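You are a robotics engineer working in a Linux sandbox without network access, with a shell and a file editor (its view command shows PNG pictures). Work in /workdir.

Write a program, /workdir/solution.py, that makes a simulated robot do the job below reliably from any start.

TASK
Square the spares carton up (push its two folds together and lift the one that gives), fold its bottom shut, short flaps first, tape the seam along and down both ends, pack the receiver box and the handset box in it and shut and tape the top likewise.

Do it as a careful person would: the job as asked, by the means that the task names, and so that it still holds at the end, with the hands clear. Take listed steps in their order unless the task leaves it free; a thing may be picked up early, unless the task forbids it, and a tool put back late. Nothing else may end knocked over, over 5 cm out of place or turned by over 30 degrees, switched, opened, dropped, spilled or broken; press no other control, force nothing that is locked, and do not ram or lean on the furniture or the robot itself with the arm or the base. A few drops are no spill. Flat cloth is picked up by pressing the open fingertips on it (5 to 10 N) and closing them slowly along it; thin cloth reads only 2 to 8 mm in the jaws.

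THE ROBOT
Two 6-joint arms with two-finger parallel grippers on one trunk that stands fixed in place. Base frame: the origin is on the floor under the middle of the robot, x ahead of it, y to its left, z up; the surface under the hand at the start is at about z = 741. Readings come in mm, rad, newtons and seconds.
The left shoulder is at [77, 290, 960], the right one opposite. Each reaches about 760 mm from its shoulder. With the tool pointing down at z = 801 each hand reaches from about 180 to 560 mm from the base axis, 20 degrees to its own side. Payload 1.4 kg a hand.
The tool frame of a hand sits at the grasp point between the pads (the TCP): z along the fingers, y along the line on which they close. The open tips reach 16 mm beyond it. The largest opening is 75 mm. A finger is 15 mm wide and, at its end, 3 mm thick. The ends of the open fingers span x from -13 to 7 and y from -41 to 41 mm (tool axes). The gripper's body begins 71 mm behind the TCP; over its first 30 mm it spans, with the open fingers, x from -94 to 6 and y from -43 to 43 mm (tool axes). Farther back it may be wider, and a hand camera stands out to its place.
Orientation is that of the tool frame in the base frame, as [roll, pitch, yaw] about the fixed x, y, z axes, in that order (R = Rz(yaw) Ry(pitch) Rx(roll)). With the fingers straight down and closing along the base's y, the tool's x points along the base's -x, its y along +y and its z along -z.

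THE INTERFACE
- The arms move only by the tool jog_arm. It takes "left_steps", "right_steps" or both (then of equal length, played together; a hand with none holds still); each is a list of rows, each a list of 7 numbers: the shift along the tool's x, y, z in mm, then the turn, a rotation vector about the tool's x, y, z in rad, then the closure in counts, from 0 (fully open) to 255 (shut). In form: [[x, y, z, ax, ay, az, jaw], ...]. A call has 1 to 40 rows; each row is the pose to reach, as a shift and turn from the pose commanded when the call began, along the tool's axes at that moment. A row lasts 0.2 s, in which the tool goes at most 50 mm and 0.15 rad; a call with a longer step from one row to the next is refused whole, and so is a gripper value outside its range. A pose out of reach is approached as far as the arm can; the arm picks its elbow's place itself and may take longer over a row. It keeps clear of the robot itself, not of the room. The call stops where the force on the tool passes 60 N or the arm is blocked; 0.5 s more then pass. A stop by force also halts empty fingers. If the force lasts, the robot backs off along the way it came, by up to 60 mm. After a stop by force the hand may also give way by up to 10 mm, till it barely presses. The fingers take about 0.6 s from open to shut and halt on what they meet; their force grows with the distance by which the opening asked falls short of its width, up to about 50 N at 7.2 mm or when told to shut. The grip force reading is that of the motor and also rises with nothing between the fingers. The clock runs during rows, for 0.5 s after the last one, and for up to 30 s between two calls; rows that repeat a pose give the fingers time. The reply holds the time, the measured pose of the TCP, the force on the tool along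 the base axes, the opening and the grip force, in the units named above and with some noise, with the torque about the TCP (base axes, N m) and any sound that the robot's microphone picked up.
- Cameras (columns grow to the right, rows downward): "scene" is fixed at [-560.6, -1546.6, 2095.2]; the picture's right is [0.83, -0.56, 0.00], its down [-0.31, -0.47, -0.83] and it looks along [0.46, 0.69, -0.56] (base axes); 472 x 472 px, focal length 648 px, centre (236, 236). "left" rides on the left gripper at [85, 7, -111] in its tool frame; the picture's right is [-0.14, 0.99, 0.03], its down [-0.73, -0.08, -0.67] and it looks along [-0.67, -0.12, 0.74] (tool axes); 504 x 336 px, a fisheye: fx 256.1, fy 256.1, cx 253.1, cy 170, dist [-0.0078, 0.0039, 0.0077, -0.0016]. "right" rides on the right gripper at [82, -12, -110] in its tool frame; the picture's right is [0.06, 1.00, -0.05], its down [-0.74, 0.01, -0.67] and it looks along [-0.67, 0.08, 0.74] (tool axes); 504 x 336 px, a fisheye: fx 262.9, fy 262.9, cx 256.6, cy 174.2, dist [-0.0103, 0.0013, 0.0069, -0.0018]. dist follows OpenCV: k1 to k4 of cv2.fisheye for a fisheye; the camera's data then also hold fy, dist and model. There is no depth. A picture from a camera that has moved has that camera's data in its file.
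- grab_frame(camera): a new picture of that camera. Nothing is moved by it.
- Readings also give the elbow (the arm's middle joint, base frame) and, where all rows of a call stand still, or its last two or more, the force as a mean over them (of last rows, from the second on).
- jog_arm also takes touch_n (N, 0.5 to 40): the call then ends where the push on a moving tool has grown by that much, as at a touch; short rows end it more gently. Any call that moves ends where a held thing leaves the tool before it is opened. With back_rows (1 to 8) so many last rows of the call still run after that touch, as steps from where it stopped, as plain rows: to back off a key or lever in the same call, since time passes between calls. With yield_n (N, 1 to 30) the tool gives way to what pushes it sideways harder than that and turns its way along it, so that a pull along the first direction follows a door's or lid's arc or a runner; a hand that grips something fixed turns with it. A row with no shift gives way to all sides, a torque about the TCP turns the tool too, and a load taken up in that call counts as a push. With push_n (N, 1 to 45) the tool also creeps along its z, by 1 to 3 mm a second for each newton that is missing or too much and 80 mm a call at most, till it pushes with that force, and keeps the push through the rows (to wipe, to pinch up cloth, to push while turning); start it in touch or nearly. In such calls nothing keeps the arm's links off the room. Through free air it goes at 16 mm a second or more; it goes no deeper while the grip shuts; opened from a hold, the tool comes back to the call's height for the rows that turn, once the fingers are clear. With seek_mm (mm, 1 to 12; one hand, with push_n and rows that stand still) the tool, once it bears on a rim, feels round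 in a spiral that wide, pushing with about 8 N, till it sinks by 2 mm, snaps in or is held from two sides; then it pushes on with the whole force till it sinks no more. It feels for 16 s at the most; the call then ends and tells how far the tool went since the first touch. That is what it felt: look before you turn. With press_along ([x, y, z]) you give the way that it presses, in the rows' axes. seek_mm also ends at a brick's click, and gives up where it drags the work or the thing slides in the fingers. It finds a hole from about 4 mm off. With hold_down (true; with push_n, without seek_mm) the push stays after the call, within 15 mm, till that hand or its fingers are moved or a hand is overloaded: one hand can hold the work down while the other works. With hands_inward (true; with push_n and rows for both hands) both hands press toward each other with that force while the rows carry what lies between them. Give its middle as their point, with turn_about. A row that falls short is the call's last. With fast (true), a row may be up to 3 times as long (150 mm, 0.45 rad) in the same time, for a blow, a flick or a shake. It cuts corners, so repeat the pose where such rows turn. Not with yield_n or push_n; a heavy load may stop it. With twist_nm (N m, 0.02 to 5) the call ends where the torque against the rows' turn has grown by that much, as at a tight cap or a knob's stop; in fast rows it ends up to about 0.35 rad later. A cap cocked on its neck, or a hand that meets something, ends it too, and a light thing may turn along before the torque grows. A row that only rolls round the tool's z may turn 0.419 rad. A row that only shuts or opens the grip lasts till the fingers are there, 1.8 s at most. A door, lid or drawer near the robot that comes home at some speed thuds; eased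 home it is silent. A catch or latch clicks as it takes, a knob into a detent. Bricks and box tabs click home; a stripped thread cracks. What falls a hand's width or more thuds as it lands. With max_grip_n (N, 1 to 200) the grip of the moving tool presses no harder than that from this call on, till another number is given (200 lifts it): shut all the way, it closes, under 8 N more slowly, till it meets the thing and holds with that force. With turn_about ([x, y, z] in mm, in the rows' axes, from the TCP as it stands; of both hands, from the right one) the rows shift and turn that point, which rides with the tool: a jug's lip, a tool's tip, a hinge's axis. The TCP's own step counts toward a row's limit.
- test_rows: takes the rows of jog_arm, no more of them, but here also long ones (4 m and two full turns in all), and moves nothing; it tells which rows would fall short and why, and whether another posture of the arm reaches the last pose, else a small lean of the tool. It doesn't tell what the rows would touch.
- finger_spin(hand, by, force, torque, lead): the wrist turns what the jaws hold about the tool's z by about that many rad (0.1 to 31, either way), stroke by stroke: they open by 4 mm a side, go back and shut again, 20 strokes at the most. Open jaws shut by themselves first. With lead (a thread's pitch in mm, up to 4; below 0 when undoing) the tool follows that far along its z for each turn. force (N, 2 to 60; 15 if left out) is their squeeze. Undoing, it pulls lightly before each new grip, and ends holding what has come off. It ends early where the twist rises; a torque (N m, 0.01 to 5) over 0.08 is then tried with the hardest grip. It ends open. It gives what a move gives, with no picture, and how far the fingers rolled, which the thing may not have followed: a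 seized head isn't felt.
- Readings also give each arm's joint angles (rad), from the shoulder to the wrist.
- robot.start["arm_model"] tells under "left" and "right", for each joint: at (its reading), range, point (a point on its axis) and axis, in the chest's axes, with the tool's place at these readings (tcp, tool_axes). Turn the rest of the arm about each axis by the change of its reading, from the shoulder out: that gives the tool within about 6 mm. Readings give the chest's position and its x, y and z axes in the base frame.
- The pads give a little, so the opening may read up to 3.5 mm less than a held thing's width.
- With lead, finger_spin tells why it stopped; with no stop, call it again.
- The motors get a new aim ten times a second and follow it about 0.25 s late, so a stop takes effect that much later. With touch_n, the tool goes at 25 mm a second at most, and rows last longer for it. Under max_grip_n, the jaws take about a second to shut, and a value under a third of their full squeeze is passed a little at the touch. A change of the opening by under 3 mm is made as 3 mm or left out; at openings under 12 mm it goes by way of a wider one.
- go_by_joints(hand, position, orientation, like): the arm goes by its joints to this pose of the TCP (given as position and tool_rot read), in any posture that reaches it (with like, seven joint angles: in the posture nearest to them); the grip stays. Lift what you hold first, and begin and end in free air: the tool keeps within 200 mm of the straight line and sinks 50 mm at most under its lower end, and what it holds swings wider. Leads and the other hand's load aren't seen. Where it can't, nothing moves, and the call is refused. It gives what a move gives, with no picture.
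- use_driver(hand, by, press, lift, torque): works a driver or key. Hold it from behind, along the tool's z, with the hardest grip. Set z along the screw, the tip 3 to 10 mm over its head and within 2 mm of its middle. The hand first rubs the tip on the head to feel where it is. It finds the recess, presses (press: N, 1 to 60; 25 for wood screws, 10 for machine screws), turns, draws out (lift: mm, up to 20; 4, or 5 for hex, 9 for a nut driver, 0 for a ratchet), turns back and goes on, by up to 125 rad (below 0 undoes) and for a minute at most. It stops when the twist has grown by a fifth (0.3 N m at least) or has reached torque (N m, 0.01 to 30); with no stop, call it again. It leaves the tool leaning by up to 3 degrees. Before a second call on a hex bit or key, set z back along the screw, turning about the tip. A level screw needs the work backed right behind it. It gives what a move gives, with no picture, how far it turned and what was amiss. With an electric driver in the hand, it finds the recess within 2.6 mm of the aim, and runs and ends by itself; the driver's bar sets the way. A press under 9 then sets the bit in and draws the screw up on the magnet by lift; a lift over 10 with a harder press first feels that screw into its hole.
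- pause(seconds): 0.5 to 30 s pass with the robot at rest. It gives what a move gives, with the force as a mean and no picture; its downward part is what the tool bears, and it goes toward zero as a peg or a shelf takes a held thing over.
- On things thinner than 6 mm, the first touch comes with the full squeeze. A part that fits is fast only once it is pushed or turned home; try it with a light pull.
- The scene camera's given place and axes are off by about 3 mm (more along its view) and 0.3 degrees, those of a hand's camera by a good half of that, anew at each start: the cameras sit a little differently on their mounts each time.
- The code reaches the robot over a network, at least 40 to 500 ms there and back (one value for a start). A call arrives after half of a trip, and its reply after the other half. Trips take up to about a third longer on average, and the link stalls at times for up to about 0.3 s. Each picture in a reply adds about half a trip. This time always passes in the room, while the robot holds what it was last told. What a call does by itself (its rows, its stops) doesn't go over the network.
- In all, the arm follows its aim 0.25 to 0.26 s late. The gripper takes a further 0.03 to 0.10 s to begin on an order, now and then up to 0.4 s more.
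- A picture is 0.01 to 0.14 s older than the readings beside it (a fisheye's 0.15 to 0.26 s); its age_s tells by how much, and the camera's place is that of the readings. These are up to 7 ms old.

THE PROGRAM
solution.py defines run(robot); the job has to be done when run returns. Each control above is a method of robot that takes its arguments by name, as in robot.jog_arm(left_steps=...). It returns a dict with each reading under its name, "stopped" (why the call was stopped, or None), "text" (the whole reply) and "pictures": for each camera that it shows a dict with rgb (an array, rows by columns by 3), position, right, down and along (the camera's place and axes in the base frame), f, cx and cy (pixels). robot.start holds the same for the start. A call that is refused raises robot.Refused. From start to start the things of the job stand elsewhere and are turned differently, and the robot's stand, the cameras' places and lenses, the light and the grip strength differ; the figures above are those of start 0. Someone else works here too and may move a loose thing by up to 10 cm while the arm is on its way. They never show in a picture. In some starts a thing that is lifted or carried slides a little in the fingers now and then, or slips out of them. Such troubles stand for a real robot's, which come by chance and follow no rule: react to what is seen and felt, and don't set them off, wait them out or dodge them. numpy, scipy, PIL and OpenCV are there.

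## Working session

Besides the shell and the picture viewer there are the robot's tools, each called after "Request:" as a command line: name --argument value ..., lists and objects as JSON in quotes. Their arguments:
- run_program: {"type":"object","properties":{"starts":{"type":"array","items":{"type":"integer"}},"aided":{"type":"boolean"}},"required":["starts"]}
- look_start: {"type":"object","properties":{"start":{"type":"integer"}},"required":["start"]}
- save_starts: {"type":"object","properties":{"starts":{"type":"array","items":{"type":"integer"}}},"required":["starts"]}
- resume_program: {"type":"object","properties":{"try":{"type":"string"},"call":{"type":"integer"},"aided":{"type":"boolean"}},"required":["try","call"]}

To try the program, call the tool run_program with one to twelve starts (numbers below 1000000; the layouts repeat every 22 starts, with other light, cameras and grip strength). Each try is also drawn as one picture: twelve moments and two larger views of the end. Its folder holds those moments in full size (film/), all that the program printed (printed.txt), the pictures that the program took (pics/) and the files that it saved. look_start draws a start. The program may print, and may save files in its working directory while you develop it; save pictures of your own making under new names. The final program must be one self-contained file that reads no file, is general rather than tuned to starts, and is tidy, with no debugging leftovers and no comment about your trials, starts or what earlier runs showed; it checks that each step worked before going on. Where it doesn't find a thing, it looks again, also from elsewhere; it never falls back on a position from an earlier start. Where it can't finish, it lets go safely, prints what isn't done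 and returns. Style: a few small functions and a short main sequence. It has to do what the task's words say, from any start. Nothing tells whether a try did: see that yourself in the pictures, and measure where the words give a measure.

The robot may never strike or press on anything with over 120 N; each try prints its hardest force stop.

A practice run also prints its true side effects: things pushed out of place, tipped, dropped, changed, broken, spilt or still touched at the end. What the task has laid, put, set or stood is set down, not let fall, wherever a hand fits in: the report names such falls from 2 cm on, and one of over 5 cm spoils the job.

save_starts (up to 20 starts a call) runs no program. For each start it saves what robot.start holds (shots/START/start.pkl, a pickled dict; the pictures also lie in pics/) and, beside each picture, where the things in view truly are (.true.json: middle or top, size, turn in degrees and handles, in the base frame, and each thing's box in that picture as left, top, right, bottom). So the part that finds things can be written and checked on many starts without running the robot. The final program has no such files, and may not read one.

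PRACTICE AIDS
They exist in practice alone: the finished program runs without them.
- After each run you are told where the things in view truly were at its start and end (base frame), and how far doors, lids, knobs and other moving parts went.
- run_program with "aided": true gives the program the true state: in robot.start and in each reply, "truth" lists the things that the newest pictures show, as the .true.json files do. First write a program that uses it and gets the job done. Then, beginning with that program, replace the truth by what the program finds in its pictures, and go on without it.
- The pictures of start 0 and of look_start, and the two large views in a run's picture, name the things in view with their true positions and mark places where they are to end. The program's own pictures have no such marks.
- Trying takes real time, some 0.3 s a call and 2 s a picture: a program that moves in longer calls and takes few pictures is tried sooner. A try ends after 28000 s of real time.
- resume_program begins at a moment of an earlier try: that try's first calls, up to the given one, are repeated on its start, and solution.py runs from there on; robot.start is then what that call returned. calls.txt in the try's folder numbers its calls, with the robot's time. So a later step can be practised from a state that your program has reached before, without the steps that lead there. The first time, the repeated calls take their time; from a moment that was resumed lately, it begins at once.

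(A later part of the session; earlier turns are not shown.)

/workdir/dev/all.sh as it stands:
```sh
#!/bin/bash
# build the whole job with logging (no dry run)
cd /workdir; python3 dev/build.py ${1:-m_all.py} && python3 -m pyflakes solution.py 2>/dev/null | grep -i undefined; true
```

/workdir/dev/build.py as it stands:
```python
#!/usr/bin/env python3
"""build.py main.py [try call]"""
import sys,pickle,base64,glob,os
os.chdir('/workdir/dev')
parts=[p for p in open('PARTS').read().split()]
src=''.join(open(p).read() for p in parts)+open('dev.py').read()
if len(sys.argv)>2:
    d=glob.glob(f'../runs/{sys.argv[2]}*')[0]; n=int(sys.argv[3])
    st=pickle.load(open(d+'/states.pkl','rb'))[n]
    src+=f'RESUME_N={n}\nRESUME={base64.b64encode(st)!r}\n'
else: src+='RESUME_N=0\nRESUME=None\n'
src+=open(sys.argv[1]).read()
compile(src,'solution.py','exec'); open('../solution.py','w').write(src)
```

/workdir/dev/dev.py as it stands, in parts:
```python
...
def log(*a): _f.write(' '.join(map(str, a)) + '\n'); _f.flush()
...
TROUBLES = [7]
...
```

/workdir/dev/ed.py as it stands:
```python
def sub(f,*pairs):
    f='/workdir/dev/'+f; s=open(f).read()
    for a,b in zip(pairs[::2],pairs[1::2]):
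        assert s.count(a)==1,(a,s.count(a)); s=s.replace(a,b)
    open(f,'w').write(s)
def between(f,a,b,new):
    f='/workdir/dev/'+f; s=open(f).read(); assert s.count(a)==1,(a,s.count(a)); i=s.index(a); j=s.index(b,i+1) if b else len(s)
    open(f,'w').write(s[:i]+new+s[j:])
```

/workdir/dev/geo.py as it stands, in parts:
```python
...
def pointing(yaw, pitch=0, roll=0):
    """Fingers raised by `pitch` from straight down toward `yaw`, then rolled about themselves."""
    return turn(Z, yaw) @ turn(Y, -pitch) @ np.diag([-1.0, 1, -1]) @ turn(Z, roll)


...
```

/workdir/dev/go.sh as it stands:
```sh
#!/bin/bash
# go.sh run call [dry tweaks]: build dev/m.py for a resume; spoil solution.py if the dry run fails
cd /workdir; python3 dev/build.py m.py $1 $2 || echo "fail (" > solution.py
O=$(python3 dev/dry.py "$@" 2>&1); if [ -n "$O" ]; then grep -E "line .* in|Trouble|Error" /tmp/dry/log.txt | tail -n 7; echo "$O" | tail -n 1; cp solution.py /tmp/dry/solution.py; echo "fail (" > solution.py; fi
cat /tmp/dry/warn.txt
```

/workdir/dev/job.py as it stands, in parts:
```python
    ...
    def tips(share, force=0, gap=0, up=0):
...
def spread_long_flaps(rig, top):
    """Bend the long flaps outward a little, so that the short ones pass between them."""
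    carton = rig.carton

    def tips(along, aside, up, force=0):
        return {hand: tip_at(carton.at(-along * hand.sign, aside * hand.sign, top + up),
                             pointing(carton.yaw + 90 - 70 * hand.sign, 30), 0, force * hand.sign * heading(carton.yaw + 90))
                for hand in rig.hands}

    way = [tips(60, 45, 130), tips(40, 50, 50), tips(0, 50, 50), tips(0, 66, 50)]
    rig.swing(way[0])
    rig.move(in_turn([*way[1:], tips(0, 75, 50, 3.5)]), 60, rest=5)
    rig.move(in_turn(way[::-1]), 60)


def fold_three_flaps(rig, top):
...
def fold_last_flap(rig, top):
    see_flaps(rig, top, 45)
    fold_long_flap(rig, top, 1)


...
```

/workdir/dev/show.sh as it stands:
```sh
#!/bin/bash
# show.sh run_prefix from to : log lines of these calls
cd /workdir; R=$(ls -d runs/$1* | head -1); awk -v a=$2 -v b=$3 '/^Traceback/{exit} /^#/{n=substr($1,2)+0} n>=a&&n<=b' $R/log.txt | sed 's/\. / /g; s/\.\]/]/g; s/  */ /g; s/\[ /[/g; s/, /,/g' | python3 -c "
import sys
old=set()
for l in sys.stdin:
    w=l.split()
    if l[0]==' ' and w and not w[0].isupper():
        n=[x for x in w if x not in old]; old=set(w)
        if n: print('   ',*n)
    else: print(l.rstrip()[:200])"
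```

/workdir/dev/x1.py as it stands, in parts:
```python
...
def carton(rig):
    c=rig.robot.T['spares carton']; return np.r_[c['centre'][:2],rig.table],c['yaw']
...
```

```bash
cd /workdir/dev && python3 - <<'E'
from ed import *
sub('job.py','''pointing(carton.yaw + 90 - 70 * hand.sign, 30)''','''pointing(carton.yaw + 90 - 70 * hand.sign, 40)''',
'''[tips(60, 45, 130), tips(40, 50, 50), tips(0, 50, 50), tips(0, 66, 50)]''','''[tips(50, 50, 130), tips(25, 50, 52), tips(0, 66, 52)]''','tips(0, 75, 50, 3.5)','tips(0, 75, 52, 3.5)')
E
cd ..; bash dev/go.sh 091_start21 192; cat > dev/m.py <<'E'
def main(rig):
    TROUBLES[0]=0
    fold_three_flaps(rig,104); fold_last_flap(rig,104); log('DONE')
E
bash dev/go.sh 091_start70 322
```

```text
EASED 4 right fold_short_flaps:rig.swing(both(0, 74, radius=130, gap=65))
```

Request:
resume_program --try "091_start70" --call 322 --aided true

```text
start 70: the program ran to its end; ended at 1026 s after 56 calls; force stops 0; side effects: none; picture: runs/093_start70/film.png
truly, at the start (base frame, mm): spares carton middle [360.0, -103.0, 738.0], turned -82.0 degrees; receiver box middle [351.0, 235.0, 753.0], turned -173.0 degrees; spares carton inside top [316.0, -109.0, 809.0], turned -82.0 degrees; handset box middle [502.0, 103.0, 750.0], turned 174.0 degrees; spares carton left bottom flap middle [274.0, -85.0, 744.0], turned to 0.0 degrees (shut 90.0, open 0.0); spares carton front bottom flap middle [275.0, -115.0, 738.0], turned to 0.0 degrees (shut 90.0, open 0.0); spares carton left wall middle [356.0, -73.0, 744.0], turned to 2.0 degrees (shut 90.0, open 0.0); spares carton back bottom flap middle [295.0, -254.0, 747.0], turned to 0.0 degrees (shut 90.0, open 0.0); spares carton back wall middle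 [381.0, -241.0, 747.0], turned to 178.0 degrees (shut 90.0, open 0.0); spares carton left top flap middle [437.0, -61.0, 744.0], turned to 0.0 degrees (shut 90.0, open 0.0); spares carton front top flap middle [445.0, -90.0, 738.0], turned to 0.0 degrees (shut 90.0, open 0.0); spares carton back top flap middle [466.0, -228.0, 747.0], turned to 0.0 degrees (shut 90.0, open 0.0)
truly, at the end (base frame, mm): spares carton middle [515.0, -40.0, 788.0], turned -37.0 degrees; receiver box middle [465.0, -135.0, 760.0], turned 144.0 degrees; handset box middle [506.0, -70.0, 757.0], turned 146.0 degrees; spares carton left top flap middle [416.0, -57.0, 835.0], turned to 89.5 degrees (shut 90.0, open 0.0); spares carton left wall middle [389.0, -35.0, 788.0], turned to 91.8 degrees (shut 90.0, open 0.0); spares carton front top flap middle [500.0, -60.0, 864.0], turned to 45.3 degrees (shut 90.0, open 0.0); spares carton back top flap middle [440.0, -132.0, 865.0], turned to 44.2 degrees (shut 90.0, open 0.0); spares carton back wall middle [425.0, -152.0, 788.0], turned to 88.2 degrees (shut 90.0, open 0.0); spares carton right top flap middle [524.0, -134.0, 836.0], turned to 88.1 degrees (shut 90.0, open 0.0); spares carton right wall middle [552.0, -157.0, 788.0], turned to 91.8 degrees (shut 90.0, open 0.0); spares carton right bottom flap middle [524.0, -134.0, 741.0], turned to 89.7 degrees (shut 90.0, open 0.0)
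truly, parts that move: spares carton left bottom flap turns from 90 (shut) to 0 (open) degrees: 0 at the start, 0 to 147.9 on the way, 89.7 at the end; spares carton front bottom flap turns from 90 (shut) to 0 (open) degrees: 0 at the start, -0.8 to 90.4 on the way, 90 at the end; spares carton left wall turns from 90 (shut) to 0 (open) degrees: 2 at the start, 2 to 135 on the way, 91.8 at the end; spares carton back bottom flap turns from 90 (shut) to 0 (open) degrees: 0 at the start, 0 to 90.4 on the way, 90 at the end; spares carton back wall turns from 90 (shut) to 0 (open) degrees: 178 at the start, 45 to 178 on the way, 88.2 at the end; spares carton left top flap turns from 90 (shut) to 0 (open) degrees: 0 at the start, -66.3 to 148.5 on the way, 89.5 at the end; spares carton front top flap turns from 90 (shut) to 0 (open) degrees: 0 at the start, -9.7 to 80.8 on the way, 45.3 at the end; spares carton back top flap turns from 90 (shut) to 0 (open) degrees: 0 at the start, -12 to 79.5 on the way, 44.2 at the end
```

```bash
cd /workdir && bash dev/show.sh 093 0 999 | cut -c1-150
```

```text
#323 see_carton 831 L [440 197 1275] e [1 2 0] w0 R [441 -185 1276] e [-1 1 1] w0
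    lT=-32 rT=-39 spa[538,-19,788]y-93t90
 SEEN carton [469 -14.3] -93.8 clarity 0.96
 SIZES [-37.3 8.9 -1 ]
#326 spread_long_ 841 L [522 32 970] e [2 -1 -1] w0 R [416 -61 970] e [0 1 -2] w0
    bT=4 lW=92 rW=92
#327 spread_long_ 846 L [544 -19 892] e [0 3 0] w0 f [4 -1 0] R [394 -9 892] e [2 -2 2] w0 f [-4 1 -1]
    bT=-12 fT=-10
#328 spread_long_ 849 L [522 32 970] e [0 3 -4] w0 R [416 -61 970] e [0 0 -1] w0
#329 see_carton 856 L [440 197 1275] e [0 0 1] w0 R [441 -185 1276] e [-3 0 5] w0
 SEEN carton [469.2 -14.9] -94.1 err [2.7 -2.9] -0.4 clarity 0.95
 SIZES [-37.5 7.1 -0.5]
#332 fold_short_f 866 L [481 154 964] e [-2 -1 1] w56 R [457 -183 964] e [-3 -1 -4] w56
    lW=92 rW=92
#333 fold_short_f 867 L [481 144 878] e [0 0 -1] w56 R [458 -173 878] e [0 -1 -1] w56
#334 fold_short_f 875 L [473 31 838] e [-3 5 -9] w56 f [0 0 -3] R [466 -61 838] e [-4 -2 -8] w56 f [0 0 -3]
    lT=103 rT=104 spa[535,-15,788]y-91t90
#335 overfold 878 R [465 -77 831] e [-6 1 -5] w56 f [0 -2 -4]
    rT=116
#336 overfold 882 L [474 50 798] e [1 7 -5] w56
    lT=148 rT=117
#337 overfold 891 L [474 50 798] e [1 7 -5] w56
#338 overfold 893 L [474 50 798] e [1 7 -5] w56
#339 overfold 898 L [473 35 838] e [1 1 -1] w56
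    lT=95
#340 overfold 900 R [465 -77 838] e [1 3 4] w56
    rT=92
#341 overfold 902 L [474 47 831] e [-3 5 -9] w56 f [0 0 -3]
    lT=122
#342 overfold 908 R [465 -80 798] e [2 1 0] w56 f [-1 -3 -2]
    rT=143
#343 overfold 917 R [465 -80 798] e [2 1 0] w56 f [-1 -3 -2]
#344 overfold 919 R [465 -80 798] e [2 1 0] w56 f [-1 -3 -2]
#345 overfold 924 R [466 -65 838] e [-1 0 -1] w56
    rT=96
#346 overfold 926 L [474 47 838] e [0 1 -1] w56
    lT=99
#347 fold_short_f 927 L [474 47 878] e [-1 2 -1] w56 R [466 -65 878] e [1 0 0] w56
    lT=90 rT=87
#348 fold_short_f 929 L [478 109 964] e [0 1 0] w56 R [460 -139 964] e [-4 -1 1] w56
#349 see_carton 936 L [440 197 1275] e [0 1 0] w0 R [441 -185 1276] e [-2 -2 2] w0 f [2 2 0]
 SEEN carton [465.6 -12.1] -91.7 err [2.6 -0.1] -0.5 clarity 0.96
 SIZES [77.7 1.7 -1 ]
#352 fold_long_fl 947 L [398 151 950] e [1 0 -1] w36
    lT=90 lW=92 rT=87 rW=92
#353 fold_long_fl 949 L [396 81 890] e [-1 0 1] w36
#354 fold_long_fl 951 L [396 81 890] e [-2 0 -1] w3
#355 fold_long_fl 954 L [395 -137 890] e [-4 -1 0] w3 f [3 -2 -1]
    spa[555,-106,789]y-46t90
#356 gives 956 L [395 -137 890] e [-6 -3 1] w3 f [3 -2 -12]
    spa[554,-105,788]y-45t90
#357 gives 959 L [411 -120 884] e [-8 -5 1] w3 f [1 1 -11]
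    bT=27
#358 gives 961 L [425 -106 869] e [-8 -5 1] w3 f [1 1 -11]
    bT=53 spa[555,-106,788]y-46t90
#359 gives 964 L [432 -99 847] e [-9 -6 3] w3 f [1 1 -11]
    bT=80 rT=89
#360 fold_long_fl 972 L [432 -99 847] e [-9 -6 3] w3 f [1 1 -11]
#361 fold_long_fl 975 L [422 -110 874] e [-5 -2 -1] w3 f [2 -1 -1]
    bT=46 rT=87 spa[557,-106,788]y-46t90
#362 fold_long_fl 977 L [372 -59 874] e [0 -2 -1] w25 f [-2 3 1]
    bT=44 rT=86 spa[518,-36,788]y-36t90
#363 fold_long_fl 980 L [327 -27 964] e [3 -1 0] w25 f [-2 3 1]
#364 see_carton 985 L [440 197 1275] e [0 2 -1] w0 R [441 -185 1276] e [-2 -2 2] w0 f [2 2 0]
 SEEN carton [474.4 -92.3] -37.3 err [0.4 0.2] -0.9 clarity 0.96
 SIZES [89.1 48.4 -2.6]
#367 fold_long_fl 994 L [390 63 950] e [-1 0 1] w36 f [2 -1 -1]
    lT=90 lW=92 rT=86
#368 fold_long_fl 996 L [446 20 890] e [0 0 0] w36
#369 fold_long_fl 998 L [446 20 890] e [1 0 -1] w3
    spa[519,-36,788]y-37t90
#370 fold_long_fl 1000 L [497 -35 890] e [3 5 -2] w3
    spa[568,-89,789]y-43t90
#371 gives 1002 L [497 -35 890] e [3 4 1] w3 f [1 -2 -11]
#372 gives 1005 L [480 -51 884] e [6 7 0] w3 f [-3 0 -9]
    fT=27 rT=87 spa[568,-89,788]y-43t90
#373 gives 1007 L [466 -65 869] e [6 7 0] w3 f [-3 0 -10]
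    fT=54 rT=88
#374 gives 1010 L [459 -72 847] e [7 8 1] w3 f [-3 0 -11]
    fT=81 rT=89
#375 fold_long_fl 1018 L [459 -72 847] e [7 8 1] w3 f [-3 0 -10]
#376 fold_long_fl 1021 L [470 -62 874] e [4 6 -2] w3
    fT=47 rT=88 spa[567,-90,788]y-43t90
#377 fold_long_fl 1024 L [411 -4 874] e [0 1 -1] w25
    fT=45 spa[515,-40,788]y-37t90
#378 fold_long_fl 1026 L [367 28 964] e [1 -1 1] w25
DONE
```

```bash
cd /workdir; bash dev/all.sh; grep -n "WORK_SPOT" solution.py
```

```text
(no output)
```

Request:
run_program --starts '[25,50,81,21,47,69,72,71,66,68,73,75]' --aided true

```text
start 25: the program ran to its end; ended at 1823 s after 752 calls; force stops 0; side effects: sp handset is still touched; picture: runs/094_start25/film.png
truly, at the start (base frame, mm): spares carton middle [496.0, -247.0, 746.0], turned -101.0 degrees; receiver box middle [484.0, -4.0, 762.0], turned -72.0 degrees; spares carton inside top [452.0, -239.0, 818.0], turned -101.0 degrees; handset box middle [613.0, 4.0, 759.0], turned 144.0 degrees; spares carton front bottom flap middle [411.0, -231.0, 746.0], turned to 0.0 degrees (shut 90.0, open 0.0); spares carton left bottom flap middle [421.0, -202.0, 752.0], turned to 0.0 degrees (shut 90.0, open 0.0); spares carton back bottom flap middle [385.0, -368.0, 755.0], turned to 0.0 degrees (shut 90.0, open 0.0); spares carton right bottom flap middle [383.0, -399.0, 748.0], turned to -0.0 degrees (shut 90.0, open 0.0); spares carton left wall middle [502.0, -217.0, 752.0], turned to 2.0 degrees (shut 90.0, open 0.0); spares carton back wall middle [470.0, -384.0, 755.0], turned to 178.0 degrees (shut 90.0, open 0.0); spares carton left top flap middle [583.0, -233.0, 752.0], turned to 0.0 degrees (shut 90.0, open 0.0); spares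 carton front top flap middle [581.0, -263.0, 746.0], turned to 0.0 degrees (shut 90.0, open 0.0); spares carton back top flap middle [555.0, -401.0, 755.0], turned to 0.0 degrees (shut 90.0, open 0.0)
truly, at the end (base frame, mm): spares carton middle [584.0, -19.0, 797.0], turned -97.0 degrees; receiver box middle [488.0, -27.0, 770.0], turned -95.0 degrees; spares carton inside top [513.0, -10.0, 752.0], turned -97.0 degrees; handset box middle [525.0, -23.0, 975.0], turned 82.0 degrees; spares carton front top flap middle [585.0, -19.0, 883.0], turned to -1.5 degrees (shut 90.0, open 0.0); spares carton back top flap middle [441.0, 2.0, 883.0], turned to -0.3 degrees (shut 90.0, open 0.0); spares carton right top flap middle [498.0, -130.0, 872.0], turned to -35.7 degrees (shut 90.0, open 0.0); spares carton left top flap middle [527.0, 110.0, 874.0], turned to -30.5 degrees (shut 90.0, open 0.0); spares carton back wall middle [442.0, 2.0, 797.0], turned to 88.6 degrees (shut 90.0, open 0.0); spares carton right wall middle [501.0, -110.0, 797.0], turned to 91.4 degrees (shut 90.0, open 0.0); spares carton left wall middle [525.0, 93.0, 797.0], turned to 91.4 degrees (shut 90.0, open 0.0); spares carton right bottom flap middle [506.0, -74.0, 750.0], turned to 90.0 degrees (shut 90.0, open 0.0); spares carton front bottom flap middle [548.0, -15.0, 746.0], turned to 90.3 degrees (shut 90.0, open 0.0); spares carton back bottom flap middle [477.0, -3.0, 746.0], turned to 90.3 degrees (shut 90.0, open 0.0); spares carton left bottom flap middle [520.0, 57.0, 750.0], turned to 89.9 degrees (shut 90.0, open 0.0)
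truly, parts that move: spares carton front bottom flap turns from 90 (shut) to 0 (open) degrees: 0 at the start, -0.4 to 90.5 on the way, 90.3 at the end; spares carton left bottom flap turns from 90 (shut) to 0 (open) degrees: 0 at the start, 0 to 158.6 on the way, 89.9 at the end; spares carton back bottom flap turns from 90 (shut) to 0 (open) degrees: 0 at the start, 0 to 90.6 on the way, 90.3 at the end; spares carton right bottom flap turns from 90 (shut) to 0 (open) degrees: -0 at the start, -0 to 152.7 on the way, 90 at the end; spares carton left wall turns from 90 (shut) to 0 (open) degrees: 2 at the start, 2 to 135 on the way, 91.4 at the end; spares carton back wall turns from 90 (shut) to 0 (open) degrees: 178 at the start, 45 to 178 on the way, 88.6 at the end; spares carton left top flap turns from 90 (shut) to 0 (open) degrees: 0 at the start, -62.8 to 4.8 on the way, -30.5 at the end; spares carton front top flap turns from 90 (shut) to 0 (open) degrees: 0 at the start, -1.9 to 4.3 on the way, -1.5 at the end

start 50: the program ran to its end; ended at 1497 s after 487 calls; force stops 0; side effects: none; picture: runs/094_start50/film.png
truly, at the start (base frame, mm): spares carton middle [492.0, -257.0, 735.0], turned -92.0 degrees; receiver box middle [612.0, -33.0, 752.0], turned 74.0 degrees; spares carton inside top [448.0, -255.0, 807.0], turned -92.0 degrees; handset box middle [620.0, 138.0, 749.0], turned 0.0 degrees; spares carton right bottom flap middle [403.0, -423.0, 737.0], turned to -0.0 degrees (shut 90.0, open 0.0); spares carton back bottom flap middle [400.0, -393.0, 744.0], turned to 0.0 degrees (shut 90.0, open 0.0); spares carton right wall middle [485.0, -427.0, 737.0], turned to 2.0 degrees (shut 90.0, open 0.0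); spares carton back wall middle [486.0, -396.0, 744.0], turned to 178.0 degrees (shut 90.0, open 0.0); spares carton front bottom flap middle [406.0, -253.0, 735.0], turned to 0.0 degrees (shut 90.0, open 0.0); spares carton left bottom flap middle [411.0, -223.0, 741.0], turned to 0.0 degrees (shut 90.0, open 0.0); spares carton right top flap middle [567.0, -430.0, 737.0], turned to -0.0 degrees (shut 90.0, open 0.0); spares carton back top flap middle [573.0, -400.0, 744.0], turned to 0.0 degrees (shut 90.0, open 0.0)
truly, at the end (base frame, mm): spares carton middle [517.0, -42.0, 786.0], turned -36.0 degrees; blue tape gun middle [652.0, -665.0, 762.0], turned 78.0 degrees
truly, parts that move: spares carton right bottom flap turns from 90 (shut) to 0 (open) degrees: -0 at the start, -0 to 153.1 on the way, 89.7 at the end; spares carton back bottom flap turns from 90 (shut) to 0 (open) degrees: 0 at the start, 0 to 90.5 on the way, 90 at the end; spares carton right wall turns from 90 (shut) to 0 (open) degrees: 2 at the start, 2 to 135 on the way, 89.4 at the end; spares carton back wall turns from 90 (shut) to 0 (open) degrees: 178 at the start, 45 to 178 on the way, 90.6 at the end; spares carton front bottom flap turns from 90 (shut) to 0 (open) degrees: 0 at the start, -1.3 to 90.6 on the way, 90 at the end; spares carton left bottom flap turns from 90 (shut) to 0 (open) degrees: 0 at the start, 0 to 151.9 on the way, 89.7 at the end; spares carton right top flap turns from 90 (shut) to 0 (open) degrees: -0 at the start, -62.2 to 138.4 on the way, 90 at the end; spares carton back top flap turns from 90 (shut) to 0 (open) degrees: 0 at the start, -12.7 to 90.4 on the way, 90.3 at the end

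start 81: the program ran to its end; ended at 1378 s after 500 calls; force stops 0; side effects: none; picture: runs/094_start81/film.png
truly, at the start (base frame, mm): spares carton middle [449.0, -185.0, 737.0], turned -76.0 degrees; receiver box middle [375.0, 235.0, 754.0], turned 150.0 degrees; spares carton inside top [406.0, -196.0, 809.0], turned -76.0 degrees; handset box middle [457.0, 122.0, 751.0], turned 174.0 degrees; spares carton left bottom flap middle [362.0, -176.0, 743.0], turned to 0.0 degrees (shut 90.0, open 0.0); spares carton front bottom flap middle [365.0, -206.0, 737.0], turned to 0.0 degrees (shut 90.0, open 0.0); spares carton left wall middle [442.0, -156.0, 743.0], turned to 2.0 degrees (shut 90.0, open 0.0); spares carton back bottom flap middle [399.0, -342.0, 746.0], turned to 0.0 degrees (shut 90.0, open 0.0); spares carton back wall middle [483.0, -321.0, 746.0], turned to 178.0 degrees (shut 90.0, open 0.0); spares carton left top flap middle [522.0, -136.0, 743.0], turned to 0.0 degrees (shut 90.0, open 0.0); spares carton front top flap middle [533.0, -164.0, 737.0], turned to 0.0 degrees (shut 90.0, open 0.0); spares carton back top flap middle [567.0, -300.0, 746.0], turned to 0.0 degrees (shut 90.0, open 0.0)
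truly, at the end (base frame, mm): spares carton middle [519.0, -49.0, 788.0], turned -38.0 degrees; blue tape gun middle [525.0, -564.0, 764.0], turned 7.0 degrees; spares carton back wall middle [428.0, -160.0, 788.0], turned to 89.0 degrees (shut 90.0, open 0.0)
truly, parts that move: spares carton left bottom flap turns from 90 (shut) to 0 (open) degrees: 0 at the start, 0 to 150.7 on the way, 89.7 at the end; spares carton front bottom flap turns from 90 (shut) to 0 (open) degrees: 0 at the start, -0.7 to 90.5 on the way, 90 at the end; spares carton left wall turns from 90 (shut) to 0 (open) degrees: 2 at the start, 2 to 135 on the way, 91 at the end; spares carton back bottom flap turns from 90 (shut) to 0 (open) degrees: 0 at the start, 0 to 90.4 on the way, 90 at the end; spares carton back wall turns from 90 (shut) to 0 (open) degrees: 178 at the start, 45 to 178 on the way, 89 at the end; spares carton left top flap turns from 90 (shut) to 0 (open) degrees: 0 at the start, -77.8 to 155.1 on the way, 93.9 at the end; spares carton front top flap turns from 90 (shut) to 0 (open) degrees: 0 at the start, -8.4 to 90.5 on the way, 90.5 at the end; spares carton back top flap turns from 90 (shut) to 0 (open) degrees: 0 at the start, -13.5 to 90.6 on the way, 90.5 at the end

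start 21: the program ran to its end; ended at 1531 s after 605 calls; force stops 0; side effects: none; picture: runs/094_start21/film.png
truly, at the start (base frame, mm): spares carton middle [469.0, -154.0, 746.0], turned -85.0 degrees; receiver box middle [401.0, 78.0, 762.0], turned -115.0 degrees; spares carton inside top [424.0, -158.0, 817.0], turned -85.0 degrees; handset box middle [555.0, 38.0, 759.0], turned 174.0 degrees; spares carton left bottom flap middle [384.0, -131.0, 752.0], turned to 0.0 degrees (shut 90.0, open 0.0); spares carton front bottom flap middle [383.0, -162.0, 746.0], turned to 0.0 degrees (shut 90.0, open 0.0); spares carton back bottom flap middle [395.0, -301.0, 754.0], turned to 0.0 degrees (shut 90.0, open 0.0); spares carton left wall middle [466.0, -124.0, 752.0], turned to 2.0 degrees (shut 90.0, open 0.0); spares carton right bottom flap middle [402.0, -331.0, 748.0], turned to -0.0 degrees (shut 90.0, open 0.0); spares carton back wall middle [481.0, -294.0, 754.0], turned to 178.0 degrees (shut 90.0, open 0.0); spares carton right wall middle [484.0, -324.0, 748.0], turned to 2.0 degrees (shut 90.0, open 0.0); spares carton left top flap middle [548.0, -117.0, 752.0], turned to 0.0 degrees (shut 90.0, open 0.0); spares carton front top flap middle [555.0, -147.0, 746.0], turned to 0.0 degrees (shut 90.0, open 0.0); spares carton back top flap middle [567.0, -286.0, 754.0], turned to 0.0 degrees (shut 90.0, open 0.0); spares carton right top flap middle [566.0, -316.0, 748.0], turned to -0.0 degrees (shut 90.0, open 0.0)
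truly, at the end (base frame, mm): spares carton middle [503.0, -34.0, 796.0], turned -35.0 degrees; blue tape gun middle [456.0, -601.0, 773.0], turned 50.0 degrees
truly, parts that move: spares carton left bottom flap turns from 90 (shut) to 0 (open) degrees: 0 at the start, 0 to 150.5 on the way, 89.7 at the end; spares carton front bottom flap turns from 90 (shut) to 0 (open) degrees: 0 at the start, -0.9 to 90.4 on the way, 90 at the end; spares carton back bottom flap turns from 90 (shut) to 0 (open) degrees: 0 at the start, 0 to 90.5 on the way, 90 at the end; spares carton left wall turns from 90 (shut) to 0 (open) degrees: 2 at the start, 2 to 135 on the way, 88.1 at the end; spares carton right bottom flap turns from 90 (shut) to 0 (open) degrees: -0 at the start, -0 to 164.8 on the way, 89.7 at the end; spares carton back wall turns from 90 (shut) to 0 (open) degrees: 178 at the start, 45 to 178 on the way, 91.9 at the end; spares carton right wall turns from 90 (shut) to 0 (open) degrees: 2 at the start, 2 to 135 on the way, 88.1 at the end; spares carton left top flap turns from 90 (shut) to 0 (open) degrees: 0 at the start, -80.4 to 154.7 on the way, 92.7 at the end

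start 47: the program ran to its end; ended at 1401 s after 626 calls; force stops 0; side effects: sp handset is still touched; picture: runs/094_start47/film.png
truly, at the start (base frame, mm): spares carton middle [496.0, -247.0, 746.0], turned -101.0 degrees; receiver box middle [484.0, -4.0, 762.0], turned -72.0 degrees; spares carton inside top [452.0, -239.0, 818.0], turned -101.0 degrees; handset box middle [613.0, 4.0, 759.0], turned 144.0 degrees; spares carton back bottom flap middle [385.0, -368.0, 755.0], turned to 0.0 degrees (shut 90.0, open 0.0); spares carton front bottom flap middle [411.0, -231.0, 746.0], turned to 0.0 degrees (shut 90.0, open 0.0); spares carton left bottom flap middle [421.0, -202.0, 752.0], turned to 0.0 degrees (shut 90.0, open 0.0); spares carton back wall middle [470.0, -384.0, 755.0], turned to 178.0 degrees (shut 90.0, open 0.0); spares carton left wall middle [502.0, -217.0, 752.0], turned to 2.0 degrees (shut 90.0, open 0.0); spares carton back top flap middle [555.0, -401.0, 755.0], turned to 0.0 degrees (shut 90.0, open 0.0); spares carton front top flap middle [581.0, -263.0, 746.0], turned to 0.0 degrees (shut 90.0, open 0.0); spares carton left top flap middle [583.0, -233.0, 752.0], turned to 0.0 degrees (shut 90.0, open 0.0)
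truly, at the end (base frame, mm): spares carton middle [619.0, -25.0, 797.0], turned -95.0 degrees; receiver box middle [520.0, -39.0, 770.0], turned -91.0 degrees; spares carton inside top [547.0, -19.0, 752.0], turned -95.0 degrees; handset box middle [549.0, -26.0, 975.0], turned 83.0 degrees; spares carton back top flap middle [475.0, -9.0, 883.0], turned to -1.5 degrees (shut 90.0, open 0.0); spares carton front top flap middle [619.0, -25.0, 883.0], turned to -0.8 degrees (shut 90.0, open 0.0); spares carton right top flap middle [537.0, -140.0, 872.0], turned to -35.8 degrees (shut 90.0, open 0.0); spares carton left top flap middle [558.0, 104.0, 873.0], turned to -33.7 degrees (shut 90.0, open 0.0); spares carton back wall middle [476.0, -9.0, 797.0], turned to 88.3 degrees (shut 90.0, open 0.0); spares carton right wall middle [539.0, -119.0, 797.0], turned to 91.7 degrees (shut 90.0, open 0.0); spares carton left wall middle [555.0, 84.0, 797.0], turned to 91.7 degrees (shut 90.0, open 0.0); spares carton right bottom flap middle [543.0, -83.0, 750.0], turned to 90.0 degrees (shut 90.0, open 0.0); spares carton front bottom flap middle [583.0, -22.0, 746.0], turned to 90.3 degrees (shut 90.0, open 0.0); spares carton left bottom flap middle [551.0, 49.0, 750.0], turned to 90.0 degrees (shut 90.0, open 0.0)
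truly, parts that move: spares carton back bottom flap turns from 90 (shut) to 0 (open) degrees: 0 at the start, 0 to 90.6 on the way, 90.3 at the end; spares carton front bottom flap turns from 90 (shut) to 0 (open) degrees: 0 at the start, -1.5 to 90.5 on the way, 90.3 at the end; spares carton left bottom flap turns from 90 (shut) to 0 (open) degrees: 0 at the start, 0 to 161.4 on the way, 90 at the end; spares carton back wall turns from 90 (shut) to 0 (open) degrees: 178 at the start, 45 to 178 on the way, 88.3 at the end; spares carton left wall turns from 90 (shut) to 0 (open) degrees: 2 at the start, 2 to 135 on the way, 91.7 at the end; spares carton back top flap turns from 90 (shut) to 0 (open) degrees: 0 at the start, -4.1 to 2.4 on the way, -1.5 at the end; spares carton front top flap turns from 90 (shut) to 0 (open) degrees: 0 at the start, -1.3 to 8.6 on the way, -0.8 at the end; spares carton left top flap turns from 90 (shut) to 0 (open) degrees: 0 at the start, -69.5 to 5.9 on the way, -33.7 at the end

start 69: the program ran to its end; ended at 1246 s after 455 calls; force stops 0; side effects: none; picture: runs/094_start69/film.png
truly, at the start (base frame, mm): spares carton middle [496.0, -247.0, 746.0], turned -101.0 degrees; receiver box middle [484.0, -4.0, 762.0], turned -72.0 degrees; spares carton inside top [452.0, -238.0, 818.0], turned -101.0 degrees; handset box middle [613.0, 5.0, 759.0], turned 144.0 degrees; spares carton back bottom flap middle [385.0, -368.0, 755.0], turned to 0.0 degrees (shut 90.0, open 0.0); spares carton front bottom flap middle [411.0, -231.0, 746.0], turned to 0.0 degrees (shut 90.0, open 0.0); spares carton left bottom flap middle [421.0, -202.0, 752.0], turned to 0.0 degrees (shut 90.0, open 0.0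); spares carton right bottom flap middle [384.0, -398.0, 748.0], turned to -0.0 degrees (shut 90.0, open 0.0); spares carton back wall middle [470.0, -384.0, 755.0], turned to 178.0 degrees (shut 90.0, open 0.0); spares carton left wall middle [502.0, -217.0, 752.0], turned to 2.0 degrees (shut 90.0, open 0.0); spares carton back top flap middle [555.0, -400.0, 755.0], turned to 0.0 degrees (shut 90.0, open 0.0); spares carton left top flap middle [583.0, -233.0, 752.0], turned to 0.0 degrees (shut 90.0, open 0.0); spares carton front top flap middle [581.0, -263.0, 746.0], turned to 0.0 degrees (shut 90.0, open 0.0)
truly, at the end (base frame, mm): spares carton middle [512.0, -39.0, 797.0], turned -35.0 degrees; blue tape gun middle [595.0, -672.0, 773.0], turned -14.0 degrees
truly, parts that move: spares carton back bottom flap turns from 90 (shut) to 0 (open) degrees: 0 at the start, 0 to 90.4 on the way, 90 at the end; spares carton front bottom flap turns from 90 (shut) to 0 (open) degrees: 0 at the start, -1.3 to 90.6 on the way, 90 at the end; spares carton left bottom flap turns from 90 (shut) to 0 (open) degrees: 0 at the start, 0 to 158.6 on the way, 89.7 at the end; spares carton right bottom flap turns from 90 (shut) to 0 (open) degrees: -0 at the start, -0 to 153.6 on the way, 89.7 at the end; spares carton back wall turns from 90 (shut) to 0 (open) degrees: 178 at the start, 45 to 178 on the way, 91.4 at the end; spares carton left wall turns from 90 (shut) to 0 (open) degrees: 2 at the start, 2 to 135 on the way, 88.6 at the end; spares carton back top flap turns from 90 (shut) to 0 (open) degrees: 0 at the start, -14.4 to 90.5 on the way, 90.5 at the end; spares carton left top flap turns from 90 (shut) to 0 (open) degrees: 0 at the start, -69.5 to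 161.7 on the way, 97.9 at the end

start 72: the program ran to its end; ended at 1447 s after 487 calls; force stops 0; side effects: none; picture: runs/094_start72/film.png
truly, at the start (base frame, mm): spares carton middle [492.0, -257.0, 735.0], turned -92.0 degrees; receiver box middle [612.0, -33.0, 752.0], turned 74.0 degrees; spares carton inside top [448.0, -255.0, 807.0], turned -92.0 degrees; handset box middle [620.0, 138.0, 749.0], turned 0.0 degrees; spares carton front bottom flap middle [406.0, -253.0, 735.0], turned to 0.0 degrees (shut 90.0, open 0.0); spares carton left bottom flap middle [411.0, -223.0, 741.0], turned to 0.0 degrees (shut 90.0, open 0.0); spares carton back bottom flap middle [400.0, -393.0, 744.0], turned to 0.0 degrees (shut 90.0, open 0.0); spares carton left wall middle [493.0, -226.0, 741.0], turned to 2.0 degrees (shut 90.0, open 0.0); spares carton back wall middle [486.0, -396.0, 744.0], turned to 178.0 degrees (shut 90.0, open 0.0); spares carton left top flap middle [576.0, -230.0, 741.0], turned to 0.0 degrees (shut 90.0, open 0.0); spares carton front top flap middle [578.0, -260.0, 735.0], turned to 0.0 degrees (shut 90.0, open 0.0); spares carton back top flap middle [573.0, -400.0, 744.0], turned to 0.0 degrees (shut 90.0, open 0.0)
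truly, at the end (base frame, mm): spares carton middle [505.0, -35.0, 786.0], turned -34.0 degrees; blue tape gun middle [651.0, -659.0, 762.0], turned 78.0 degrees
truly, parts that move: spares carton front bottom flap turns from 90 (shut) to 0 (open) degrees: 0 at the start, -0.6 to 90.5 on the way, 90 at the end; spares carton left bottom flap turns from 90 (shut) to 0 (open) degrees: 0 at the start, 0 to 154.3 on the way, 89.7 at the end; spares carton back bottom flap turns from 90 (shut) to 0 (open) degrees: 0 at the start, 0 to 90.6 on the way, 90 at the end; spares carton left wall turns from 90 (shut) to 0 (open) degrees: 2 at the start, 2 to 135 on the way, 88.1 at the end; spares carton back wall turns from 90 (shut) to 0 (open) degrees: 178 at the start, 45 to 178 on the way, 91.9 at the end; spares carton left top flap turns from 90 (shut) to 0 (open) degrees: 0 at the start, -75.8 to 153 on the way, 92.6 at the end; spares carton front top flap turns from 90 (shut) to 0 (open) degrees: 0 at the start, -9.5 to 90.4 on the way, 90.4 at the end; spares carton back top flap turns from 90 (shut) to 0 (open) degrees: 0 at the start, -11.4 to 90.4 on the way, 90.3 at the end

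start 71: the program ran to its end; ended at 1137 s after 526 calls; force stops 0; side effects: none; picture: runs/094_start71/film.png
truly, at the start (base frame, mm): spares carton middle [544.0, -252.0, 740.0], turned -98.0 degrees; receiver box middle [484.0, -12.0, 757.0], turned 19.0 degrees; spares carton inside top [500.0, -245.0, 811.0], turned -98.0 degrees; handset box middle [663.0, 89.0, 754.0], turned -134.0 degrees; spares carton front bottom flap middle [459.0, -240.0, 740.0], turned to 0.0 degrees (shut 90.0, open 0.0); spares carton left bottom flap middle [467.0, -210.0, 746.0], turned to 0.0 degrees (shut 90.0, open 0.0); spares carton back bottom flap middle [439.0, -378.0, 749.0], turned to 0.0 degrees (shut 90.0, open 0.0); spares carton left wall middle [548.0, -222.0, 746.0], turned to 2.0 degrees (shut 90.0, open 0.0); spares carton back wall middle [524.0, -390.0, 749.0], turned to 178.0 degrees (shut 90.0, open 0.0); spares carton left top flap middle [630.0, -234.0, 746.0], turned to 0.0 degrees (shut 90.0, open 0.0); spares carton front top flap middle [630.0, -264.0, 740.0], turned to 0.0 degrees (shut 90.0, open 0.0); spares carton back top flap middle [610.0, -402.0, 749.0], turned to 0.0 degrees (shut 90.0, open 0.0)
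truly, at the end (base frame, mm): spares carton middle [459.0, 20.0, 740.0], turned -88.0 degrees; spares carton inside top [414.0, 19.0, 812.0], turned -88.0 degrees; handset box middle [454.0, 349.0, 754.0], turned 1.0 degrees; blue tape gun middle [642.0, -653.0, 767.0], turned -19.0 degrees
truly, parts that move: spares carton front bottom flap turns from 90 (shut) to 0 (open) degrees: 0 at the start, -0.1 to 0 on the way, -0.1 at the end; spares carton left bottom flap turns from 90 (shut) to 0 (open) degrees: 0 at the start, 0 to 0 on the way, 0 at the end; spares carton back bottom flap turns from 90 (shut) to 0 (open) degrees: 0 at the start, 0 to 0 on the way, 0 at the end; spares carton left wall turns from 90 (shut) to 0 (open) degrees: 2 at the start, 2 to 2 on the way, 2 at the end; spares carton back wall turns from 90 (shut) to 0 (open) degrees: 178 at the start, 178 to 178 on the way, 178 at the end; spares carton left top flap turns from 90 (shut) to 0 (open) degrees: 0 at the start, 0 to 0 on the way, 0 at the end; spares carton front top flap turns from 90 (shut) to 0 (open) degrees: 0 at the start, 0 to 0 on the way, 0 at the end; spares carton back top flap turns from 90 (shut) to 0 (open) degrees: 0 at the start, 0 to 0.5 on the way, 0.4 at the end

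start 66: the program ran to its end; ended at 1206 s after 443 calls; force stops 0; side effects: none; picture: runs/094_start66/film.png
truly, at the start (base frame, mm): spares carton middle [463.0, -87.0, 743.0], turned -50.0 degrees; receiver box middle [378.0, 126.0, 759.0], turned 130.0 degrees; spares carton inside top [429.0, -115.0, 814.0], turned -50.0 degrees; handset box middle [335.0, 259.0, 756.0], turned -109.0 degrees; spares carton left bottom flap middle [381.0, -117.0, 749.0], turned to 0.0 degrees (shut 90.0, open 0.0); spares carton front bottom flap middle [397.0, -142.0, 743.0], turned to 0.0 degrees (shut 90.0, open 0.0); spares carton left wall middle [444.0, -64.0, 749.0], turned to 2.0 degrees (shut 90.0, open 0.0); spares carton back bottom flap middle [487.0, -250.0, 751.0], turned to 0.0 degrees (shut 90.0, open 0.0); spares carton right bottom flap middle [509.0, -270.0, 745.0], turned to -0.0 degrees (shut 90.0, open 0.0); spares carton back wall middle [553.0, -194.0, 751.0], turned to 178.0 degrees (shut 90.0, open 0.0); spares carton left top flap middle [507.0, -11.0, 749.0], turned to 0.0 degrees (shut 90.0, open 0.0); spares carton front top flap middle [530.0, -32.0, 743.0], turned to 0.0 degrees (shut 90.0, open 0.0); spares carton back top flap middle [619.0, -139.0, 751.0], turned to 0.0 degrees (shut 90.0, open 0.0); blue tape gun middle [470.0, -513.0, 770.0], turned 56.0 degrees
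truly, at the end (base frame, mm): spares carton middle [508.0, -33.0, 793.0], turned -38.0 degrees; blue tape gun middle [473.0, -511.0, 770.0], turned 57.0 degrees
truly, parts that move: spares carton left bottom flap turns from 90 (shut) to 0 (open) degrees: 0 at the start, 0 to 155 on the way, 89.7 at the end; spares carton front bottom flap turns from 90 (shut) to 0 (open) degrees: 0 at the start, -1 to 90.5 on the way, 90 at the end; spares carton left wall turns from 90 (shut) to 0 (open) degrees: 2 at the start, 2 to 135 on the way, 87.2 at the end; spares carton back bottom flap turns from 90 (shut) to 0 (open) degrees: 0 at the start, 0 to 90.3 on the way, 90 at the end; spares carton right bottom flap turns from 90 (shut) to 0 (open) degrees: -0 at the start, -0 to 149.4 on the way, 89.7 at the end; spares carton back wall turns from 90 (shut) to 0 (open) degrees: 178 at the start, 45 to 178 on the way, 92.8 at the end; spares carton left top flap turns from 90 (shut) to 0 (open) degrees: 0 at the start, -61.2 to 154.9 on the way, 93.7 at the end; spares carton front top flap turns from 90 (shut) to 0 (open) degrees: 0 at the start, -9.1 to 90.3 on the way, 90.3 at the end

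start 68: the program ran to its end; ended at 1215 s after 448 calls; force stops 0; side effects: none; picture: runs/094_start68/film.png
truly, at the start (base frame, mm): receiver box middle [329.0, 79.0, 753.0], turned 125.0 degrees; spares carton inside top [493.0, -65.0, 808.0], turned 179.0 degrees; handset box middle [567.0, 162.0, 750.0], turned -49.0 degrees; spares carton back top flap middle [352.0, -194.0, 745.0], turned to 0.0 degrees (shut 90.0, open 0.0); spares carton back wall middle [353.0, -108.0, 745.0], turned to 178.0 degrees (shut 90.0, open 0.0); spares carton front top flap middle [492.0, -196.0, 737.0], turned to 0.0 degrees (shut 90.0, open 0.0); spares carton back bottom flap middle [354.0, -22.0, 745.0], turned to 0.0 degrees (shut 90.0, open 0.0); spares carton right bottom flap middle [324.0, -25.0, 739.0], turned to -0.0 degrees (shut 90.0, open 0.0); spares carton left top flap middle [522.0, -192.0, 743.0], turned to 0.0 degrees (shut 90.0, open 0.0); spares carton left wall middle [523.0, -110.0, 743.0], turned to 2.0 degrees (shut 90.0, open 0.0); spares carton front bottom flap middle [494.0, -23.0, 737.0], turned to 0.0 degrees (shut 90.0, open 0.0); spares carton left bottom flap middle [524.0, -27.0, 743.0], turned to 0.0 degrees (shut 90.0, open 0.0); blue tape gun middle [491.0, -517.0, 764.0], turned 31.0 degrees
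truly, at the end (base frame, mm): spares carton middle [508.0, -34.0, 787.0], turned -38.0 degrees; blue tape gun middle [492.0, -515.0, 764.0], turned 33.0 degrees
truly, parts that move: spares carton back top flap turns from 90 (shut) to 0 (open) degrees: 0 at the start, -12.3 to 90.4 on the way, 90.4 at the end; spares carton back wall turns from 90 (shut) to 0 (open) degrees: 178 at the start, 45 to 178 on the way, 91.9 at the end; spares carton front top flap turns from 90 (shut) to 0 (open) degrees: 0 at the start, -9.9 to 90.5 on the way, 90.5 at the end; spares carton back bottom flap turns from 90 (shut) to 0 (open) degrees: 0 at the start, 0 to 90.4 on the way, 90 at the end; spares carton right bottom flap turns from 90 (shut) to 0 (open) degrees: -0 at the start, -0.1 to 154 on the way, 89.7 at the end; spares carton left top flap turns from 90 (shut) to 0 (open) degrees: 0 at the start, -80.3 to 154.4 on the way, 93.3 at the end; spares carton left wall turns from 90 (shut) to 0 (open) degrees: 2 at the start, 2 to 135 on the way, 88.1 at the end; spares carton front bottom flap turns from 90 (shut) to 0 (open) degrees: 0 at the start, -0.7 to 90.4 on the way, 90 at the end

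start 73: the program ran to its end; ended at 1644 s after 606 calls; force stops 0; side effects: none; picture: runs/094_start73/film.png
truly, at the start (base frame, mm): spares carton middle [390.0, -77.0, 741.0], turned -94.0 degrees; receiver box middle [427.0, 192.0, 757.0], turned -82.0 degrees; spares carton inside top [346.0, -74.0, 813.0], turned -94.0 degrees; handset box middle [577.0, 160.0, 754.0], turned -27.0 degrees; spares carton front bottom flap middle [304.0, -71.0, 741.0], turned to 0.0 degrees (shut 90.0, open 0.0); spares carton left bottom flap middle [310.0, -41.0, 747.0], turned to 0.0 degrees (shut 90.0, open 0.0); spares carton back bottom flap middle [294.0, -210.0, 750.0], turned to 0.0 degrees (shut 90.0, open 0.0); spares carton left wall middle [392.0, -47.0, 747.0], turned to 2.0 degrees (shut 90.0, open 0.0); spares carton back wall middle [380.0, -216.0, 750.0], turned to 178.0 degrees (shut 90.0, open 0.0); spares carton left top flap middle [475.0, -53.0, 747.0], turned to 0.0 degrees (shut 90.0, open 0.0); spares carton front top flap middle [476.0, -83.0, 741.0], turned to 0.0 degrees (shut 90.0, open 0.0); spares carton back top flap middle [466.0, -222.0, 750.0], turned to 0.0 degrees (shut 90.0, open 0.0)
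truly, at the end (base frame, mm): spares carton middle [507.0, -36.0, 792.0], turned -37.0 degrees; blue tape gun middle [588.0, -571.0, 768.0], turned 40.0 degrees; spares carton right top flap middle [518.0, -135.0, 838.0], turned to 90.5 degrees (shut 90.0, open 0.0)
truly, parts that move: spares carton front bottom flap turns from 90 (shut) to 0 (open) degrees: 0 at the start, -0.6 to 90.6 on the way, 90 at the end; spares carton left bottom flap turns from 90 (shut) to 0 (open) degrees: 0 at the start, 0 to 146.1 on the way, 89.7 at the end; spares carton back bottom flap turns from 90 (shut) to 0 (open) degrees: 0 at the start, 0 to 90.5 on the way, 90 at the end; spares carton left wall turns from 90 (shut) to 0 (open) degrees: 2 at the start, 2 to 135 on the way, 88.6 at the end; spares carton back wall turns from 90 (shut) to 0 (open) degrees: 178 at the start, 45 to 178 on the way, 91.4 at the end; spares carton left top flap turns from 90 (shut) to 0 (open) degrees: 0 at the start, -73.4 to 150.6 on the way, 91 at the end; spares carton front top flap turns from 90 (shut) to 0 (open) degrees: 0 at the start, -9 to 90.4 on the way, 90.4 at the end; spares carton back top flap turns from 90 (shut) to 0 (open) degrees: 0 at the start, -13.5 to 90.4 on the way, 90.3 at the end

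start 75: the program ran to its end; ended at 1258 s after 443 calls; force stops 0; side effects: none; picture: runs/094_start75/film.png
truly, at the start (base frame, mm): spares carton middle [450.0, -85.0, 744.0], turned -69.0 degrees; receiver box middle [386.0, 134.0, 759.0], turned -41.0 degrees; spares carton inside top [408.0, -101.0, 816.0], turned -69.0 degrees; handset box middle [598.0, 100.0, 756.0], turned 53.0 degrees; spares carton back bottom flap middle [420.0, -247.0, 753.0], turned to 0.0 degrees (shut 90.0, open 0.0); spares carton front bottom flap middle [369.0, -116.0, 744.0], turned to 0.0 degrees (shut 90.0, open 0.0); spares carton left bottom flap middle [362.0, -87.0, 750.0], turned to 0.0 degrees (shut 90.0, open 0.0); spares carton right bottom flap middle [435.0, -273.0, 746.0], turned to -0.0 degrees (shut 90.0, open 0.0); spares carton back wall middle [501.0, -215.0, 753.0], turned to 178.0 degrees (shut 90.0, open 0.0); spares carton left wall middle [439.0, -57.0, 750.0], turned to 2.0 degrees (shut 90.0, open 0.0); spares carton right wall middle [512.0, -243.0, 746.0], turned to 2.0 degrees (shut 90.0, open 0.0); spares carton back top flap middle [581.0, -184.0, 753.0], turned to 0.0 degrees (shut 90.0, open 0.0); spares carton front top flap middle [530.0, -53.0, 744.0], turned to 0.0 degrees (shut 90.0, open 0.0); spares carton left top flap middle [515.0, -27.0, 750.0], turned to 0.0 degrees (shut 90.0, open 0.0); spares carton right top flap middle [588.0, -213.0, 746.0], turned to -0.0 degrees (shut 90.0, open 0.0); blue tape gun middle [591.0, -473.0, 771.0], turned -16.0 degrees
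truly, at the end (base frame, mm): spares carton middle [504.0, -31.0, 795.0], turned -37.0 degrees; blue tape gun middle [591.0, -473.0, 771.0], turned -16.0 degrees; spares carton back wall middle [424.0, -150.0, 795.0], turned to 92.8 degrees (shut 90.0, open 0.0); spares carton right wall middle [546.0, -152.0, 795.0], turned to 87.2 degrees (shut 90.0, open 0.0); spares carton right top flap middle [516.0, -132.0, 841.0], turned to 90.1 degrees (shut 90.0, open 0.0); spares carton back top flap middle [445.0, -122.0, 845.0], turned to 90.3 degrees (shut 90.0, open 0.0); spares carton front top flap middle [483.0, -60.0, 845.0], turned to 90.4 degrees (shut 90.0, open 0.0); spares carton left top flap middle [412.0, -50.0, 840.0], turned to 91.6 degrees (shut 90.0, open 0.0)
truly, parts that move: spares carton back bottom flap turns from 90 (shut) to 0 (open) degrees: 0 at the start, 0 to 90.4 on the way, 90 at the end; spares carton front bottom flap turns from 90 (shut) to 0 (open) degrees: 0 at the start, -0.6 to 90.4 on the way, 90 at the end; spares carton left bottom flap turns from 90 (shut) to 0 (open) degrees: 0 at the start, 0 to 151.5 on the way, 89.7 at the end; spares carton right bottom flap turns from 90 (shut) to 0 (open) degrees: -0 at the start, -0.1 to 151.1 on the way, 89.7 at the end; spares carton back wall turns from 90 (shut) to 0 (open) degrees: 178 at the start, 45 to 178 on the way, 92.8 at the end; spares carton left wall turns from 90 (shut) to 0 (open) degrees: 2 at the start, 2 to 135 on the way, 87.2 at the end; spares carton right wall turns from 90 (shut) to 0 (open) degrees: 2 at the start, 2 to 135 on the way, 87.2 at the end; spares carton back top flap turns from 90 (shut) to 0 (open) degrees: 0 at the start, -11.3 to 90.4 on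 the way, 90.3 at the end
```

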